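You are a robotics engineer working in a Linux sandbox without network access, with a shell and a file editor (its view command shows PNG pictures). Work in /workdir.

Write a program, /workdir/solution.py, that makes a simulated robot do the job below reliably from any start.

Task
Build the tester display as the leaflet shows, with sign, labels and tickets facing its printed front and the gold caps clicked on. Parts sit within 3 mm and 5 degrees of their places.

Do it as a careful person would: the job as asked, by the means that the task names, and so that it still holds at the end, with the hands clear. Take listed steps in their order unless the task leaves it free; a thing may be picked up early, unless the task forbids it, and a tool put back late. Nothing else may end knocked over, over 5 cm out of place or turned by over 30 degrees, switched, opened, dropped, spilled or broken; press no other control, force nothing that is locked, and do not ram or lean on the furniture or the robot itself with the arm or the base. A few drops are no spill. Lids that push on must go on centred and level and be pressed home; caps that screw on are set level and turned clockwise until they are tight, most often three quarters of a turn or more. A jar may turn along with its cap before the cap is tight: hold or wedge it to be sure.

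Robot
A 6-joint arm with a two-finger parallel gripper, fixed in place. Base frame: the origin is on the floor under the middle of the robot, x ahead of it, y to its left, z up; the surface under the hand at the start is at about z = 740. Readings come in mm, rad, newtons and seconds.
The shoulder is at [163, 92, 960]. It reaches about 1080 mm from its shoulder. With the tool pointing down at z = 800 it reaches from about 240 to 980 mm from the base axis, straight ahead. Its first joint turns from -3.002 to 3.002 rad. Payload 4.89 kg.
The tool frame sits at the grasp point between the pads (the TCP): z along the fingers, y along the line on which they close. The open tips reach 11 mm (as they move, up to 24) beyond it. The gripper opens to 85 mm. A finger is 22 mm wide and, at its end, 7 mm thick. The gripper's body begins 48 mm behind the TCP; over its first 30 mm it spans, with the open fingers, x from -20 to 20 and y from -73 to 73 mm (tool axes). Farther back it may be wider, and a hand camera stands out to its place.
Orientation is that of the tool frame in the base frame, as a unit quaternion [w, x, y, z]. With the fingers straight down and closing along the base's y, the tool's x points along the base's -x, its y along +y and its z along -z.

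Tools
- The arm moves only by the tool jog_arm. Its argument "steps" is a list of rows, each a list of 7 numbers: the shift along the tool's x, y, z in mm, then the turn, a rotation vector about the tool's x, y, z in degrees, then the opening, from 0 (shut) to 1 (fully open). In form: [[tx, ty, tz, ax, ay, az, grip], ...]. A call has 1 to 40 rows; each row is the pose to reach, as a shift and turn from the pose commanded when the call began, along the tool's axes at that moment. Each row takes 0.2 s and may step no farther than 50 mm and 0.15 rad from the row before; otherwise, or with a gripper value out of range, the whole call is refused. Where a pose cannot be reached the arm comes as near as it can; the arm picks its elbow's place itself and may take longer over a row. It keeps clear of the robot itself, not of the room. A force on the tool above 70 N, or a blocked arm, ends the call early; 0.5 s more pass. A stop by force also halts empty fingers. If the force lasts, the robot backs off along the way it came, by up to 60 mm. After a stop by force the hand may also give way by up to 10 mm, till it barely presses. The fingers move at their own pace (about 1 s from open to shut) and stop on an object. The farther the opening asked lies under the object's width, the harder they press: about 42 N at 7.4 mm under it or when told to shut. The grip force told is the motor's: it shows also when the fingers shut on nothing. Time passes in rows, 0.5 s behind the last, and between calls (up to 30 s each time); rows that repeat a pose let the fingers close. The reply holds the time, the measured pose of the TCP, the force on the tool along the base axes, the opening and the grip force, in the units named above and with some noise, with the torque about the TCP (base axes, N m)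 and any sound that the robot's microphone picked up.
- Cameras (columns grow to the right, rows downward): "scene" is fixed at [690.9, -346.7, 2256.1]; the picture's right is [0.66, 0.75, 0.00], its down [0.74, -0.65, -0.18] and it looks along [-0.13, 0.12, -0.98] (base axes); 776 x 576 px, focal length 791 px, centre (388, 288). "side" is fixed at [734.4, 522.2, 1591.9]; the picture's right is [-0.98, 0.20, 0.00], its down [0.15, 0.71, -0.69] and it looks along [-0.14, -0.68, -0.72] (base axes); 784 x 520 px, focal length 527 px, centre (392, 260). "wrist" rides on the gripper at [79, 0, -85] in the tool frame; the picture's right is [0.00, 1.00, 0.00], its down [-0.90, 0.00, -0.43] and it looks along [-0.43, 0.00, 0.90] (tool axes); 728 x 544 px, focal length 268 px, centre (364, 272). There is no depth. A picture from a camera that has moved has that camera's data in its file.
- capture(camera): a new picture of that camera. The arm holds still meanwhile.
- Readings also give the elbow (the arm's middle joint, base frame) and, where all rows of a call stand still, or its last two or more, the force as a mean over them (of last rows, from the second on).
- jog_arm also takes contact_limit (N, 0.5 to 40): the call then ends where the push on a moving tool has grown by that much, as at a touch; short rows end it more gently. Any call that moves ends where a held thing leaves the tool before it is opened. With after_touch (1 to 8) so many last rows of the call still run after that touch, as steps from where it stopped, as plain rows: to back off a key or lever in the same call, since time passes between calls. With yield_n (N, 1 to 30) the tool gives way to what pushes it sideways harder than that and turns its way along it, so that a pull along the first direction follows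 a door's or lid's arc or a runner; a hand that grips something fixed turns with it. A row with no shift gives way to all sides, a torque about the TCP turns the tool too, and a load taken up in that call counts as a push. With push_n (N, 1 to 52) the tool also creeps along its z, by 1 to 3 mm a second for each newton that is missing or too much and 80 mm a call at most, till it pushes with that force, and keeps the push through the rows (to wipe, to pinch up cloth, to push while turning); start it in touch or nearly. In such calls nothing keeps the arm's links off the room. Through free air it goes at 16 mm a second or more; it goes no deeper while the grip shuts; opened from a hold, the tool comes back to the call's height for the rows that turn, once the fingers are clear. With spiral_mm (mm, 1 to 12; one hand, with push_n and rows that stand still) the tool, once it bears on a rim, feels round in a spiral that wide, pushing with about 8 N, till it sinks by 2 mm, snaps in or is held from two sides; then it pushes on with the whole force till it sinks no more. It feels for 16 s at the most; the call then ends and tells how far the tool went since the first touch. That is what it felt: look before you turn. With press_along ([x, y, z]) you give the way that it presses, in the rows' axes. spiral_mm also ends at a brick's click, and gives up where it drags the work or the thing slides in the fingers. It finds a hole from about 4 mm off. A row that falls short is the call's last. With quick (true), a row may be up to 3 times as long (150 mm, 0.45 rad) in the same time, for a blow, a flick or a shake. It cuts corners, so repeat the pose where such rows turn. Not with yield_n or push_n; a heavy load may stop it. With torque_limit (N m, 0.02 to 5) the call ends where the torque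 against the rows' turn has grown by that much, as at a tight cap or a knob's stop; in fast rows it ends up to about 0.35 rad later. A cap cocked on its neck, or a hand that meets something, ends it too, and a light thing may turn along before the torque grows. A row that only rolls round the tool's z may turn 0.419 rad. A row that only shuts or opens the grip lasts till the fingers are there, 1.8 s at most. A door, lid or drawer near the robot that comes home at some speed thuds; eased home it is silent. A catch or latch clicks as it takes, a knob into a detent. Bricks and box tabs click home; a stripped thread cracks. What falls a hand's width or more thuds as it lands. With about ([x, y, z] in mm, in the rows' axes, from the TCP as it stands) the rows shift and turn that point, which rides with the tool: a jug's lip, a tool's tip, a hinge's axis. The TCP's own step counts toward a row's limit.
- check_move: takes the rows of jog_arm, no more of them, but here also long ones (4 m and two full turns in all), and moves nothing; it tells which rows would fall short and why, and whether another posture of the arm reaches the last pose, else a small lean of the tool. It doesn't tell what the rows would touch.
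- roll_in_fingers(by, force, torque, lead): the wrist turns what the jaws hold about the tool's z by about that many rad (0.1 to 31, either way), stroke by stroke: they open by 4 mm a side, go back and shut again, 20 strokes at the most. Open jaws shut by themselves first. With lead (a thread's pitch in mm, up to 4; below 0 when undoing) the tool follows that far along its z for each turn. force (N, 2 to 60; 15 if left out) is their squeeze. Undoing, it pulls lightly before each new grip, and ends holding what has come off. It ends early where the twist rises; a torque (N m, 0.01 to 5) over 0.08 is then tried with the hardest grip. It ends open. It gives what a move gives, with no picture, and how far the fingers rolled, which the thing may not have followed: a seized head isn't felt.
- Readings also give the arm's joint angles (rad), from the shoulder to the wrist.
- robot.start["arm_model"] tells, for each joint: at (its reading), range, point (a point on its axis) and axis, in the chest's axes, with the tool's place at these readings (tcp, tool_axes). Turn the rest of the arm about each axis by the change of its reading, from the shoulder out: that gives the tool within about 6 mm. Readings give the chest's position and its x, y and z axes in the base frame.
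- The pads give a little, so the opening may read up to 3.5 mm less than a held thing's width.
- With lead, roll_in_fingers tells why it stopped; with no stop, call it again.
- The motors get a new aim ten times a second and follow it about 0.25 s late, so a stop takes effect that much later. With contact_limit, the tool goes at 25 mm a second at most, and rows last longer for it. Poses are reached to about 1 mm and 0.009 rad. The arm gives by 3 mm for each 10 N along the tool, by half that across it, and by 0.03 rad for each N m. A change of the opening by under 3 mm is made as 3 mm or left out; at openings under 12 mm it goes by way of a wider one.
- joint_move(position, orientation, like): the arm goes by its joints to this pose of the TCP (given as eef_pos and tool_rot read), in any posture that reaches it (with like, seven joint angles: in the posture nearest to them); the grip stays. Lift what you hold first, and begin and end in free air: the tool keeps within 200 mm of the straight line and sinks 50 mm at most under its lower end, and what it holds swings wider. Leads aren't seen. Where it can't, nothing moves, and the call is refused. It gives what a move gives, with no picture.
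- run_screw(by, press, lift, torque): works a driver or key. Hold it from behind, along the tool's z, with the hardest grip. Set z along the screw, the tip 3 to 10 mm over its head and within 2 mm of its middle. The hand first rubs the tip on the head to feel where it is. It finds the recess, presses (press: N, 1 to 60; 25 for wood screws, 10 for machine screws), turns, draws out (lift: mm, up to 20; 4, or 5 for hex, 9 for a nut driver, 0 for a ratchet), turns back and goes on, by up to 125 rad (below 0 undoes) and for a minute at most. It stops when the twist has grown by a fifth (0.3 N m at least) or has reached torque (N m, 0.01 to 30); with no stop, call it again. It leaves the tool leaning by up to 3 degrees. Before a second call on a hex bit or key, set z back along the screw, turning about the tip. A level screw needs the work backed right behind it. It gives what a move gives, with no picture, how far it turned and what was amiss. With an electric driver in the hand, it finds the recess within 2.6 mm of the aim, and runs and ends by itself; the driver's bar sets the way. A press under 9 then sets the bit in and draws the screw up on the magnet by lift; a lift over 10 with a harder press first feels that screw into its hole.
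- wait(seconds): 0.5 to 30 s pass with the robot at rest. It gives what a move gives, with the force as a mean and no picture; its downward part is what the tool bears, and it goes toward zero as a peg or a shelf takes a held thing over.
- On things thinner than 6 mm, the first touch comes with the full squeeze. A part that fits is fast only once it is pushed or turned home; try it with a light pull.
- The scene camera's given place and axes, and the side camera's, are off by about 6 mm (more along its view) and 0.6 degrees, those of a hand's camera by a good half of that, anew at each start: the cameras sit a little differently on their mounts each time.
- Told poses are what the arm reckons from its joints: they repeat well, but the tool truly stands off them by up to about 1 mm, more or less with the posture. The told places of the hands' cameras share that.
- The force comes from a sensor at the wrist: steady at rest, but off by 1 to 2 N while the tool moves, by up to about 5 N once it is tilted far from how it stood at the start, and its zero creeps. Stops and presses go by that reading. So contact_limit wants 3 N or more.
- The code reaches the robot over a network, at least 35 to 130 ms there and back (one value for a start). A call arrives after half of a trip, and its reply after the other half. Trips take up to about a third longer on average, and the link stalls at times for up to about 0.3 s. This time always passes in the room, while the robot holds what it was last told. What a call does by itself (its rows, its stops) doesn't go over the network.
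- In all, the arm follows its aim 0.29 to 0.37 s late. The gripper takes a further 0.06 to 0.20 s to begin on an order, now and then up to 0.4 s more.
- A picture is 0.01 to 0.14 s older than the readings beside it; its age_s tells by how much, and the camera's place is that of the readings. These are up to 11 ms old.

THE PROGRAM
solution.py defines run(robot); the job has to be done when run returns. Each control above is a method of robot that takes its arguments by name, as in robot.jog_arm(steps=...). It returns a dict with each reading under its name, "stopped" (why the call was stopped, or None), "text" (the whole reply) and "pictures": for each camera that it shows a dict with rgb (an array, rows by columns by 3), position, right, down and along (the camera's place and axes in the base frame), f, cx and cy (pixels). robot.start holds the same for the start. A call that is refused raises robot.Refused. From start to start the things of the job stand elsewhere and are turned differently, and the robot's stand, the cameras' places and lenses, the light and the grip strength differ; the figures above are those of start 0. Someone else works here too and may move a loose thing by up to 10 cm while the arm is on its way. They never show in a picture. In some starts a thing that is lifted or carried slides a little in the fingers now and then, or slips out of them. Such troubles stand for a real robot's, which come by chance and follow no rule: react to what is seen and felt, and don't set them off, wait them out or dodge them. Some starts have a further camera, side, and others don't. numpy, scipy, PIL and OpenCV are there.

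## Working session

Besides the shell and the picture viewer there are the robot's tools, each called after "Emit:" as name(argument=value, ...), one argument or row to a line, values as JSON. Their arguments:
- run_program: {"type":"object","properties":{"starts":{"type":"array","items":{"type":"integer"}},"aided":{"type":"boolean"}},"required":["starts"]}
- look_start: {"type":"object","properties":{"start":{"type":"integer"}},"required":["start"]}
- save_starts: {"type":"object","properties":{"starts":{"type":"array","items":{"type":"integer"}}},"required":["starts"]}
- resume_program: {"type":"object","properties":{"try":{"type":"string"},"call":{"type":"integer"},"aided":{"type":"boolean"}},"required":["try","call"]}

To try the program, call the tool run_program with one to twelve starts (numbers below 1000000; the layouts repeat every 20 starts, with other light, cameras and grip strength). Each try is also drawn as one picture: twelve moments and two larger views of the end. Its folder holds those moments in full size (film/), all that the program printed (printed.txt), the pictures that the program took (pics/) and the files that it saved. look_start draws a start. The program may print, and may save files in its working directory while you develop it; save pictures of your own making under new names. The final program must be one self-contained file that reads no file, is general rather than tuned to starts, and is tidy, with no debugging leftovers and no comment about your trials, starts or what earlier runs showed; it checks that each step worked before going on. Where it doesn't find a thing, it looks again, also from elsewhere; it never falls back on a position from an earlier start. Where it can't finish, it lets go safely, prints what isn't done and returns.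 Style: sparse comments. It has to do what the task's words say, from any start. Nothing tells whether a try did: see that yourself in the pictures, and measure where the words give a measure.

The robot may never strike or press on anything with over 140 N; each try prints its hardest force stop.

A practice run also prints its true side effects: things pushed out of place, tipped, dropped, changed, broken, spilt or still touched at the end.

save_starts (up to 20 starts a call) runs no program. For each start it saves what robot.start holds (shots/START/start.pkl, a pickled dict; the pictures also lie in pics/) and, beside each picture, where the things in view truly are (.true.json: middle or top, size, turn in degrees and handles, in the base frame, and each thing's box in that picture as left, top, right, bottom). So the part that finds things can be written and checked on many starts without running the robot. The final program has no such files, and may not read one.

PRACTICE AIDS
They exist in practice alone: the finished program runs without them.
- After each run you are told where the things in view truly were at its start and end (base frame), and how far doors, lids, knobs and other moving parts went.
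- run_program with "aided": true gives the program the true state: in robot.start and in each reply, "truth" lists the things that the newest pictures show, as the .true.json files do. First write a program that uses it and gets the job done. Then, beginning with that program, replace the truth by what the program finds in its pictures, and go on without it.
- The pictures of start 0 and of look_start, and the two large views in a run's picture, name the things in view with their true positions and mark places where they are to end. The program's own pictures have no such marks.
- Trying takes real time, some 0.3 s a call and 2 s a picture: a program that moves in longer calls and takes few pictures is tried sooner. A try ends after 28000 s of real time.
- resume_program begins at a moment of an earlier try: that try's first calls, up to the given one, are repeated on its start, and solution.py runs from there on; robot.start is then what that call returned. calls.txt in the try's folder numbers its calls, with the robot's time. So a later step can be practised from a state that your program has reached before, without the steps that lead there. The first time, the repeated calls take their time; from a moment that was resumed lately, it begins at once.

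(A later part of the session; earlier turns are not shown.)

```bash
cd /workdir && cat dev/build.sh && wc -l dev/p?.py && dev/build.sh clean && wc -l solution.py && grep -n "dbg\|_S\b" solution.py | head
```

```text
#!/bin/bash
# [INJ=file] build.sh [clean | statefile]
cd /workdir
if [ "$1" = clean ]; then cat dev/p[1-9].py | grep -v '#dbg$' > solution.py
else cat dev/p[1-9].py dev/tail.py $INJ > solution.py
  if [ -n "$1" ]; then echo "RESUME = '$(realpath $1)'" >> solution.py; else echo "RESUME = None" >> solution.py; fi
fi
python3 -m py_compile solution.py && wc -l solution.py
   243 dev/p1.py
   233 dev/p2.py
   516 dev/p3.py
   180 dev/p4.py
   440 dev/p5.py
   791 dev/p6.py
  2403 total
2354 solution.py
2354 solution.py
```

```bash
cd /workdir && (python3 -m pyflakes solution.py 2>&1 | head -20); awk 'length>130' solution.py | wc -l; sed -n 1,480p solution.py
```

```text
python3.13: No module named pyflakes
0
"""Builds the tester display from the kit on the mat, step by step as its leaflet shows.

Lengths are in mm and angles in degrees. Poses are 4 x 4 matrices. A part's frame sits in
the middle of its foot, with x to the right, y to the back and z up.
"""
import collections
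import contextlib
import functools
import itertools
from dataclasses import dataclass

import cv2
import numpy as np
from scipy.ndimage import gaussian_filter1d, label, maximum_filter
from scipy.optimize import least_squares
from scipy.spatial.transform import Rotation

inv = np.linalg.inv
norm = np.linalg.norm
UP = np.array([0.0, 0.0, 1.0])


class Trouble(Exception):
    """A step went wrong; it may be worth another attempt."""


class NoWay(Trouble):
    """The hand can't get where it is to go."""


# ---------------------------------------------------------------- geometry

def frame(rotation=np.eye(3), origin=(0, 0, 0)):
    pose = np.eye(4)
    pose[:3, :3], pose[:3, 3] = rotation, origin
    return pose


def shift(x=0.0, y=0.0, z=0.0):
    return frame(origin=(x, y, z))


def turn(x=0.0, y=0.0, z=0.0):
    return frame(Rotation.from_rotvec([x, y, z], degrees=True).as_matrix())


def twist(six):
    return shift(*six[:3]) @ turn(*six[3:])


def untwist(pose):
    return np.r_[pose[:3, 3], Rotation.from_matrix(pose[:3, :3]).as_rotvec(degrees=True)]


def apply(pose, points):
    return np.asarray(points, float) @ pose[:3, :3].T + pose[:3, 3]


def unit(vector):
    return vector / np.maximum(norm(vector, axis=-1, keepdims=True), 1e-9)


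def wrap(angle, period=360.0):
    return (angle + period / 2) % period - period / 2


def heading(pose):
    return np.degrees(np.arctan2(pose[1, 0], pose[0, 0]))


def tilt(pose):
    return np.degrees(np.arccos(np.clip(pose[2, 2], -1, 1)))


def slant(tool):
    """How far a tool pose, or each of many, is from pointing straight down."""
    return np.degrees(np.arccos(np.clip(-tool[..., 2, 2], -1, 1)))


def standing(origin, yaw):
    return shift(*origin) @ turn(z=yaw)


def raised(pose, height):
    return shift(z=height) @ pose


def pointing_down(yaw=0.0, lean=0.0):
    """Tool turn; at yaw 0 the camera is in front, and lean tips the hand to the camera's side."""
    return turn(z=yaw) @ frame([[0, -1, 0], [-1, 0, 0], [0, 0, -1]]) @ turn(y=-lean)


class Solid:
    """A box, or an upright cylinder, between two corners."""

    def __init__(self, low, high, round_=False, pose=np.eye(4)):
        low, high = np.minimum(low, high), np.maximum(low, high)
        self.half, self.round = (high - low) / 2, round_
        self.pose = pose @ shift(*(low + high) / 2)

    def at(self, pose, grow=0.0):
        return Solid(-self.half - grow, self.half + grow, self.round, pose @ self.pose)

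    def local(self, points):
        return (points - self.pose[:3, 3]) @ self.pose[:3, :3]

    def distance(self, points):
        q = np.abs(self.local(points))
        if self.round:
            q = np.stack([np.hypot(q[:, 0], q[:, 1]), q[:, 2]], 1) - self.half[1:]
        else:
            q = q - self.half
        return norm(np.maximum(q, 0), axis=1) + np.minimum(q.max(1), 0)

    def hides(self, eye, points):
        start = self.local(eye)
        way = self.local(points) - start
        way[np.abs(way) < 1e-9] = 1e-9
        a, b = (-self.half - start) / way, (self.half - start) / way
        enter, leave = np.minimum(a, b), np.maximum(a, b)
        if self.round:
            square = (way[:, :2] ** 2).sum(1)
            middle = -way[:, :2] @ start[:2] / square
            chord = middle ** 2 - (start[:2] @ start[:2] - self.half[0] ** 2) / square
            chord = np.sign(chord) * np.sqrt(np.abs(chord))
            enter[:, :2], leave[:, :2] = (middle - chord)[:, None], (middle + chord)[:, None]
        return np.maximum(enter.max(1), 0) < np.minimum(leave.min(1), 1)

    def surface(self, spacing):
        axes = [np.linspace(-h, h, int(np.ceil(2 * h / spacing)) + 1) for h in self.half]
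        grid = np.stack(np.meshgrid(*axes), -1).reshape(-1, 3)
        grid = grid[(np.abs(grid) > self.half - 1e-6).any(1)]
        if self.round:
            grid[:, :2] = unit(grid[:, :2]) * np.abs(grid[:, :2]).max(1, keepdims=True)
        return apply(self.pose, grid)


def block(width, depth, bottom, top, x=0.0, y=0.0):
    return Solid((x - width / 2, y - depth / 2, bottom), (x + width / 2, y + depth / 2, top))


def drum(radius, bottom, top):
    return Solid((-radius, -radius, bottom), (radius, radius, top), True)


# Edge samples are rows of: point, tangent, the normals of the two faces that meet there.

def line(a, b, first, second=None, spacing=None):
    a, b = np.array(a, float), np.array(b, float)
    length = norm(b - a)
    end = min(1.5, length / 4)
    count = max(2, int(length / spacing)) if spacing else int(7 + 1.4 * np.sqrt(length))
    along = np.linspace(end, length - end, count)[:, None]
    rest = np.r_[unit(b - a), first, first if second is None else second]
    return np.hstack([a + along * unit(b - a), np.tile(rest, (len(along), 1))])


def loop(corners, normal=UP, spacing=2.5):
    return np.vstack([line(a, b, normal, spacing=spacing)
                      for a, b in zip(corners, np.roll(corners, -1, 0))])


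def rectangle(width, depth, z, x=0.0, y=0.0, hole=False, spacing=2.5):
    corners = [(x + a * width / 2, y + b * depth / 2, z)
               for a, b in ((-1, -1), (1, -1), (1, 1), (-1, 1))]
    return loop(corners[::-1] if hole else corners, spacing=spacing)


def circle(radius, z, x=0.0, y=0.0, hole=False, face=UP, count=40):
    angle = np.arange(count) * 2 * np.pi / count
    out = np.c_[np.cos(angle), np.sin(angle), 0 * angle]
    flat = np.tile(face, (count, 1))
    return np.hstack([radius * out + (x, y, z), np.cross(UP, out) * (-1 if hole else 1),
                      flat, flat if hole else out])


def prism(corners, across):
    """Edges of a polygon that is drawn out to both sides by the vector across."""
    corners, across = np.array(corners, float), np.array(across, float)
    following = np.roll(corners, -1, 0)
    sense = np.sign(np.cross(corners, following).sum(0) @ across)
    outward = sense * unit(np.cross(following - corners, across))
    edges = []
    for i, (a, b) in enumerate(zip(corners, following)):
        edges += [line(a + s * across, b + s * across, outward[i], s * unit(across)) for s in (-1, 1)]
        edges.append(line(a - across, a + across, outward[i], outward[i - 1]))
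    return np.vstack(edges)


class Shape:
    """A part's solids and edges. With bright, its face is brighter than what borders it."""

    def __init__(self, solids, edges, bright=False, dome=None):
        self.solids, self.edges, self.bright, self.dome = solids, np.vstack(edges), bright, dome
        self.bulk = solids + ([drum(dome[1], dome[0], sum(dome))] if dome else [])
        self.height = max(s.pose[2, 3] + s.half[2] for s in self.bulk)
        self.skin = np.vstack([s.surface(6) for s in self.bulk])
        if dome:
            over = self.skin[:, 2] > dome[0]
            self.skin[over] = dome[0] * UP + dome[1] * unit(self.skin[over] - dome[0] * UP)
        self.middle = self.height / 2 * UP
        self.radius = norm(self.skin - self.middle, axis=1).max()

    def distance(self, points):
        distances = [solid.distance(points) for solid in self.solids]
        if self.dome:
            distances.append(norm(points - self.dome[0] * UP, axis=1) - self.dome[1])
        return np.min(distances, axis=0)

    def patches(self, count, rng):
        """Points spread evenly over its surface, and their normals."""
        points = rng.uniform(self.skin.min(0) - 1, self.skin.max(0) + 1, (90 * count, 3))
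        points = points[np.abs(self.distance(points)) < 0.6]
        slopes = [self.distance(points + 0.1 * way) - self.distance(points) for way in np.eye(3)]
        normals = unit(np.stack(slopes, 1))
        outer = self.distance(points + 2 * normals) > 1
        return points[outer][:count], normals[outer][:count]

    def outline(self, eye):
        """Points and tangents of the edges that show from eye."""
        sight = unit(eye - self.edges[:, :3])
        facing = np.maximum((sight * self.edges[:, 6:9]).sum(1), (sight * self.edges[:, 9:]).sum(1))
        found = [self.edges[facing > 0.02, :6]]
        off_axis = norm(eye[:2])
        for solid in self.solids:
            if solid.round and off_axis > 1.3 * solid.half[0]:
                for side in (-1, 1):
                    angle = np.arctan2(eye[1], eye[0]) + side * np.arccos(solid.half[0] / off_axis)
                    point = solid.pose[:3, 3] + solid.half[0] * np.r_[np.cos(angle), np.sin(angle), 0]
                    found.append(line(point - solid.half * UP, point + solid.half * UP, UP)[:, :6])
        if self.dome:
            centre, radius = self.dome[0] * UP, self.dome[1]
            sight, sine = unit(eye - centre), radius / norm(eye - centre)
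            side = unit(np.cross(sight, (1.0, 0.01, 0.0)))
            rim = circle(radius * np.sqrt(1 - sine ** 2), radius * sine)[:, :6].reshape(-1, 2, 3)
            rim = (rim @ [side, np.cross(sight, side), sight]).reshape(-1, 6)
            found.append(rim[rim[:, 2] > 0] + np.r_[centre, 0, 0, 0])
        found = np.vstack(found)
        for solid in self.solids:
            found = found[~solid.at(np.eye(4), -0.4).hides(eye, found[:, :3])]
        return found[:, :3], found[:, 3:]


# ---------------------------------------------------------------- the kit and the leaflet

TABLE_Z = 740.0
MAT_SIZE, MAT_THICKNESS = (866.0, 320.0), 9.0
BASE_THICKNESS, LEAFLET_WIDTH, WALL_Y = 26.0, 420.0, 485.0
POST_X, POST_Y, SUPPORT_X, SHELF_Y, POT_Y, TICKET_Y = 107.5, 71.0, 118.0, 21.0, -41.0, -78.0
POT_XS, TESTER_XS = (-96.0, -32.0, 32.0, 96.0), (-81.0, -27.0, 27.0, 81.0)
POST_TOP, GROOVE, SHOULDER, SHELF_TOP = 210.0, 60.0, 66.0, 18.0
LABEL_HALF_ANGLE, LABEL_HEIGHTS = 52.0, np.arange(19.0, 56.0, 1.5)
LID_WORDS = {"green": ("sage", 22.8, 9.6), "blue": ("almond", 29.1, 6.6), "brown": ("shea", 26.1, 10.5)}


class Plate(Shape):
    """A white board with slots (x, y, width, depth) and round wells (x, y, radius) in its top."""

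    def __init__(self, size, bottom, top, slots, wells):
        self.size, self.slots, self.wells = size, slots, wells
        edges = [rectangle(*size, top, spacing=5)]
        edges += [rectangle(w, d, top, x, y, hole=True) for x, y, w, d in slots]
        edges += [circle(r, top, x, y, hole=True, count=28) for x, y, r in wells]
        super().__init__([block(*size, bottom, top)], edges, bright=True)

    def over_holes(self, points):
        x, y = points[:, :2].T
        return np.any([(np.abs(x - a) < w / 2) & (np.abs(y - b) < d / 2) for a, b, w, d in self.slots]
                      + [np.hypot(x - a, y - b) < radius for a, b, radius in self.wells], axis=0)

    def drawing(self, cell):
        x, y = grid_of(np.array(self.size) / 2 + 9, cell / 3)
        shade = np.where((np.abs(x) < self.size[0] / 2) & (np.abs(y) < self.size[1] / 2), 1.0, 0.55)
        for cx, cy, width, depth in self.slots:
            shade[(np.abs(x - cx) < width / 2) & (np.abs(y - cy) < depth / 2)] = 0.3
        for cx, cy, radius in self.wells:
            shade[np.hypot(x - cx, y - cy) < radius] = 0.8
        return cv2.resize(shade.astype(np.float32), None, fx=1 / 3, fy=1 / 3,
                          interpolation=cv2.INTER_AREA)


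def grid_of(half, cell):
    return np.meshgrid(*[np.arange(-(h // cell), h // cell + 1) * cell for h in half])


def post_shape():
    middle = POST_TOP / 2
    edges = prism([(-10, -9, middle), (10, -9, middle), (10, 9, middle), (-10, 9, middle)],
                  (0, 0, middle))
    edges = edges[(edges[:, 0] < 9.9) | (np.abs(edges[:, 1]) > 3.9) | (edges[:, 2] < middle)]
    mouth = [(10, -3.9, POST_TOP), (4, -3.9, POST_TOP), (4, 3.9, POST_TOP), (10, 3.9, POST_TOP)]
    return Shape([block(20, 18, 0, POST_TOP), drum(3.1, POST_TOP, POST_TOP + 9)],
                 [edges] + [line(a, b, UP) for a, b in zip(mouth, mouth[1:])])


def stepped(width, shoulder, upper_width, top):
    half = [(width / 2, 0), (width / 2, shoulder), (upper_width / 2, shoulder), (upper_width / 2, top)]
    return half + [(-a, z) for a, z in half[::-1]]


def spots(xs, ys, zs):
    return np.array(list(itertools.product(xs, ys, zs)), float)


@dataclass(eq=False)
class Kind:
    shape: Shape
    core: np.ndarray            # points well inside it, to find it by its colour
    widths: dict                # tool yaw in its frame: width between the pads
    grips: list                 # x and height of the grip's middle, and how far the tips go beyond
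    margins: tuple = (14, 12)   # how much wider the fingers open to take it and to leave it
    rack: tuple = None          # width, depth and height of its share of the rack that it comes in
    squeeze: float = 10         # how far under its width the fingers are sent
    spins: tuple = (0,)         # the turns in which it fits its place
    leans: tuple = (0, 10, -10, 15, 20, -20, 25, -25, 30, -30, 35, -35, 40, -40)
    pinches: tuple = ()         # frames and widths at which to take it when it has fallen
    twins: tuple = ((0, 0),)    # flips and turns after which it looks much the same
    prints: tuple = ()          # other colours than its own, and the solids within which it has them
    plain: float = 0.65         # the share of its outline that a good view bears out at least
    search: tuple = (1, 1)      # how widely to feel for its hole, along its x and y
    play: tuple = (0, 0)        # how far it can lean in its hole, about its x and y

    @property
    def round(self):
        return self.shape.solids[0].round

    def twin(self, flip, spin):
        body = {POST: POST_TOP, CAP: 12}.get(self, self.shape.height)
        return shift(z=body / 2) @ turn(y=flip) @ turn(z=spin) @ shift(z=-body / 2)


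def all_round(width):
    return dict.fromkeys(ANY_WAY, width)


def end_to_end(middle, length, x=0.0):
    return shift(x, 0, middle) @ turn(x=90), {90: length, -90: length}


ANY_WAY = tuple(range(-180, 180, 10))
END_FOR_END = ((0, 0), (180, 0))
FOUR_WAYS = tuple(itertools.product((0, 180), (0, 180)))
BASE = Plate((272.4, 182.3), -BASE_THICKNESS, 0,
             [(s * POST_X, POST_Y, 20.5, 18.3) for s in (-1, 1)]
             + [(s * SUPPORT_X, SHELF_Y, 8.4, 58.3) for s in (-1, 1)]
             + [(x, TICKET_Y, 40.8, 3.5) for x in POT_XS[:3]], [(x, POT_Y, 21.8) for x in POT_XS])
MAT = Shape([block(*MAT_SIZE, -MAT_THICKNESS, 0)], [rectangle(*MAT_SIZE, 0, hole=True, spacing=10)],
            bright=True)
RACK_FLOOR = 4.0

POST_WIDTHS = {0: 20, 180: 20, 90: 18, -90: 18}
POST = Kind(post_shape(), spots([0], [0], range(40, 205, 20)), POST_WIDTHS, [(0, 194, 15)],
            rack=(64, 46, 22), play=(2.6, 2.6), pinches=[(shift(z=z), POST_WIDTHS) for z in (185, 160, 130)],
            twins=tuple(itertools.product((0, 180), (0, 180, 90, -90))))
SIGN = Kind(Shape([block(206, 3, 0, 58), block(184, 3, 58, 88)],
                  [prism([(a, 0, z) for a, z in stepped(205.6, 58, 183.6, 88)], (0, 1.5, 0)),
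                   loop([(-90, -1.5, 2), (90, -1.5, 2), (90, -1.5, 86), (-90, -1.5, 86)],
                        (0, -1, 0), None)]),
            spots([-84, -36, 0, 40, 84], [0], [20, 76]), {90: 3, -90: 3},
            [(x, 70, 15) for x in (0, 15, -15, 25, -25, 35, -35)], (18, 14), rack=(236, 36, 17),
            pinches=[end_to_end(29, 58, x) for x in (96, -96, 99, -99)],
            twins=FOUR_WAYS, prints=[("white", block(220, 9, -9, 99)), ("sign", block(180, 2.5, 2, 86, y=-2)),
                                     ("gold", drum(21, 0.7, 4).at(shift(-61, 0, 44) @ turn(x=90)))])
CAP = Kind(Shape([drum(12.4, 0, 12)], [circle(12.4, 0, face=-UP), circle(12.4, 12, face=0 * UP),
                                       circle(3.3, 0, hole=True, face=-UP, count=12)], dome=(10.9, 12.5)),
           spots([-6, 0, 6], [-6, 0, 6], [11]), all_round(24.8), [(0, 8, 6), (0, 9, 3.5), (0, 10, 2.5)],
           spins=ANY_WAY, leans=(0, 10, -10, 20, -20, 30, -30), twins=END_FOR_END,
           pinches=[(shift(z=10), all_round(24.8)), end_to_end(11.7, 23.4)])
SUPPORT = Kind(Shape([block(8, 58, 0, SHOULDER), block(8, 28, SHOULDER, 84)],
                     [prism([(0, a, z) for a, z in stepped(57.8, 65.6, 28, 83.6)], (4, 0, 0))]),
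               spots([0], [-22, 0, 22], [25, 42, 60]), {0: 8, 180: 8}, [(0, 66, 15)],
               rack=(64, 82, 15), spins=(0, 180), play=(2, 2),
               pinches=[(shift(z=55), {0: 8, 180: 8}), (shift(z=76), {90: 28, -90: 28}),
                        (shift(z=45), {90: 58, -90: 58})])
SHELF = Kind(Plate((268.1, 56.2), 0, SHELF_TOP, [(s * SUPPORT_X, 0, 8.9, 28.9) for s in (-1, 1)],
                   [(x, 0, 15.9) for x in TESTER_XS]),
             None, {0: 31, 180: 31}, [(0, 14, 3.5)], (16, 12), spins=(0, 180), leans=(0, 6, 9))
TESTER = Kind(Shape([drum(14.9, 2, 67), drum(10.4, 72, 86.5)],
                    [circle(10.4, 86.5), circle(14.9, 1.5, face=-UP)]),
              np.vstack([spots([-5, 5], [-5, 5], [68, 80]), spots([-8, 8], [0], [8])]),
              all_round(30), [(0, 60, 8)], (12, 8),
              pinches=[(shift(z=z), all_round(width)) for z, width in ((54, 30), (32, 30), (80, 20.8))],
              twins=END_FOR_END, prints=[("white", block(24, 12, 17, 57, y=-14))])
POT = Kind(Shape([drum(20.6, 1, 24), drum(21.2, 24, 34.7), drum(20, 34.7, 36)],
                 [circle(20, 36), circle(21.2, 34.7), circle(21.2, 24, face=-UP), circle(20.3, 0.3, face=-UP)]),
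           np.vstack([circle(16, 30, count=10)[:, :3], circle(16, 8, count=6)[:, :3]]),
           all_round(42), [(0, 28, 8)], (12, 8), squeeze=3, twins=END_FOR_END, plain=0.5,
           pinches=[(shift(z=20), all_round(42)), end_to_end(18, 36)])
CUP = Kind(Shape([drum(20.9, 0, 45)],
                 [circle(20.9, 45), circle(19.6, 45, hole=True), circle(20.9, 0, face=-UP)]),
           np.vstack([circle(15, 45, count=10)[:, :3], circle(7, 45, count=4)[:, :3]]),
           all_round(41.8), [(0, 34, 10)], (12, 8), spins=ANY_WAY,
           pinches=[(shift(z=24), all_round(41.8))], twins=END_FOR_END, plain=0.5,
           prints=[("mirror", drum(25, -2, 47))])
TICKET = Kind(Shape([block(40, 3, 0, 27.8)],
                    [prism([(-19.9, 0, 0), (19.9, 0, 0), (19.9, 0, 27.7), (-19.9, 0, 27.7)],
                           (0, 1.5, 0))]),
              spots([-16, -8, 0, 8, 16], [0], [24]), {0: 40, 180: 40}, [(0, 20, 6)], (12, 8),
              rack=(84, 36, 11), squeeze=3, twins=FOUR_WAYS, search=(0.45, 0.9), play=(7, 0),
              pinches=[(shift(z=z), {0: 40, 180: 40}) for z in (22, 25, 14)] + [end_to_end(13.9, 27.8)])

# Hue, its tolerance, and the range of saturation.
COLOURS = {"mat": (211, 25, 0.10, 0.42), "wood": (26, 9, 0.40, 0.90), "sign": (156, 20, 0.22, 1),
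           "gold": (42, 8, 0.45, 1), "pink": (340, 18, 0.33, 1), "teal": (179, 14, 0.36, 1),
           "orange": (28, 9, 0.62, 1), "purple": (268, 20, 0.30, 1), "green": (118, 26, 0.20, 1),
           "blue": (220, 12, 0.45, 1), "brown": (18, 9, 0.28, 0.85), "steel": (0, 999, -1, 0.16),
           "white": (0, 999, -1, 0.09), "dark": (0, 999, -1, 1)}
BRIGHTNESS = {"steel": (25, 160), "white": (90, 999), "dark": (-1, 35)}


@dataclass(eq=False)
class Part:
    """A part, its place on the base, how deep it sinks in there, and the parts that take it."""
    name: str
    kind: Kind
    colour: str
    place: np.ndarray
    depth: float
    hosts: tuple = ()
    pose: np.ndarray = None     # None while it isn't known where it is
    home: np.ndarray = None     # where it stood in its rack
    last_seen: np.ndarray = None
    misses: tuple = ()          # tool poses in which the fingers failed to get it
    doubted: bool = False
    done: bool = False
    clicked: bool = False
    flaw: str = None

    @property
    def colours(self):
        return list(dict.fromkeys([self.colour] + [colour for colour, _ in self.kind.prints]))

    @property
    def own_colours(self):
        return (self.colour, "white") if self.kind is SIGN else (self.colour,)

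    @property
    def fallen(self):
        return tilt(self.pose) > 20

    def at_home(self, pose):
        return self.home is not None and norm((pose - self.home)[:3, 3]) < 6 and tilt(pose) < 8

    def veil(self, pose):
        """The height under which it shows no outline: a standing cup mirrors what it stands on."""
        return pose[2, 3] + 35 if self.kind is CUP and tilt(pose) < 20 else -np.inf

    def lose(self, pose=None):
        self.last_seen = apply(self.pose if pose is None else pose, self.kind.shape.middle)
        self.pose = None

    def solids(self):
        return [solid.at(self.pose) for solid in self.kind.shape.bulk]


def leaflet():
    """The parts in the order of the leaflet's steps 2 to 9; step 1 is the base."""
    sides = (("left", -1), ("right", 1))
    post_foot = support_foot = -18.0
    post_top, shelf_foot = post_foot + POST_TOP, support_foot + SHOULDER
    posts = [Part(f"{side} post", POST, "wood", standing((s * POST_X, POST_Y, post_foot), 90 + 90 * s),
                  -post_foot) for side, s in sides]
    sign = Part("sign", SIGN, "sign", shift(0, POST_Y, post_top - GROOVE), GROOVE, posts)
    caps = [Part(f"{side} cap", CAP, "gold", shift(s * POST_X, POST_Y, post_top), 9, [post])
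            for (side, s), post in zip(sides, posts)]
    supports = [Part(f"{side} support", SUPPORT, "wood", shift(s * SUPPORT_X, SHELF_Y, support_foot),
                     -support_foot) for side, s in sides]
    shelf = Part("shelf", SHELF, "white", shift(0, SHELF_Y, shelf_foot), 20, supports)
    testers = [Part(f"{colour} tester", TESTER, colour, shift(x, SHELF_Y, shelf_foot + SHELF_TOP - 12),
                    12, [shelf]) for colour, x in zip(("pink", "teal", "orange", "purple"), TESTER_XS)]
    creams = list(zip(("green", "blue", "brown"), POT_XS))
    pots = [Part(f"{colour} pot", POT, colour, shift(x, POT_Y, -8), 8) for colour, x in creams]
    cup = Part("steel cup", CUP, "steel", shift(POT_XS[3], POT_Y, -8), 8)
    tickets = [Part(f"{colour} ticket", TICKET, colour, shift(x, TICKET_Y, -8), 8) for colour, x in creams]
    return [*posts, sign, *caps, *supports, shelf, *testers, *pots, cup, *tickets]

# ---------------------------------------------------------------- seeing

class View:
    """A picture with its camera. For the hand camera also the tool's pose and the hand's outline."""
```

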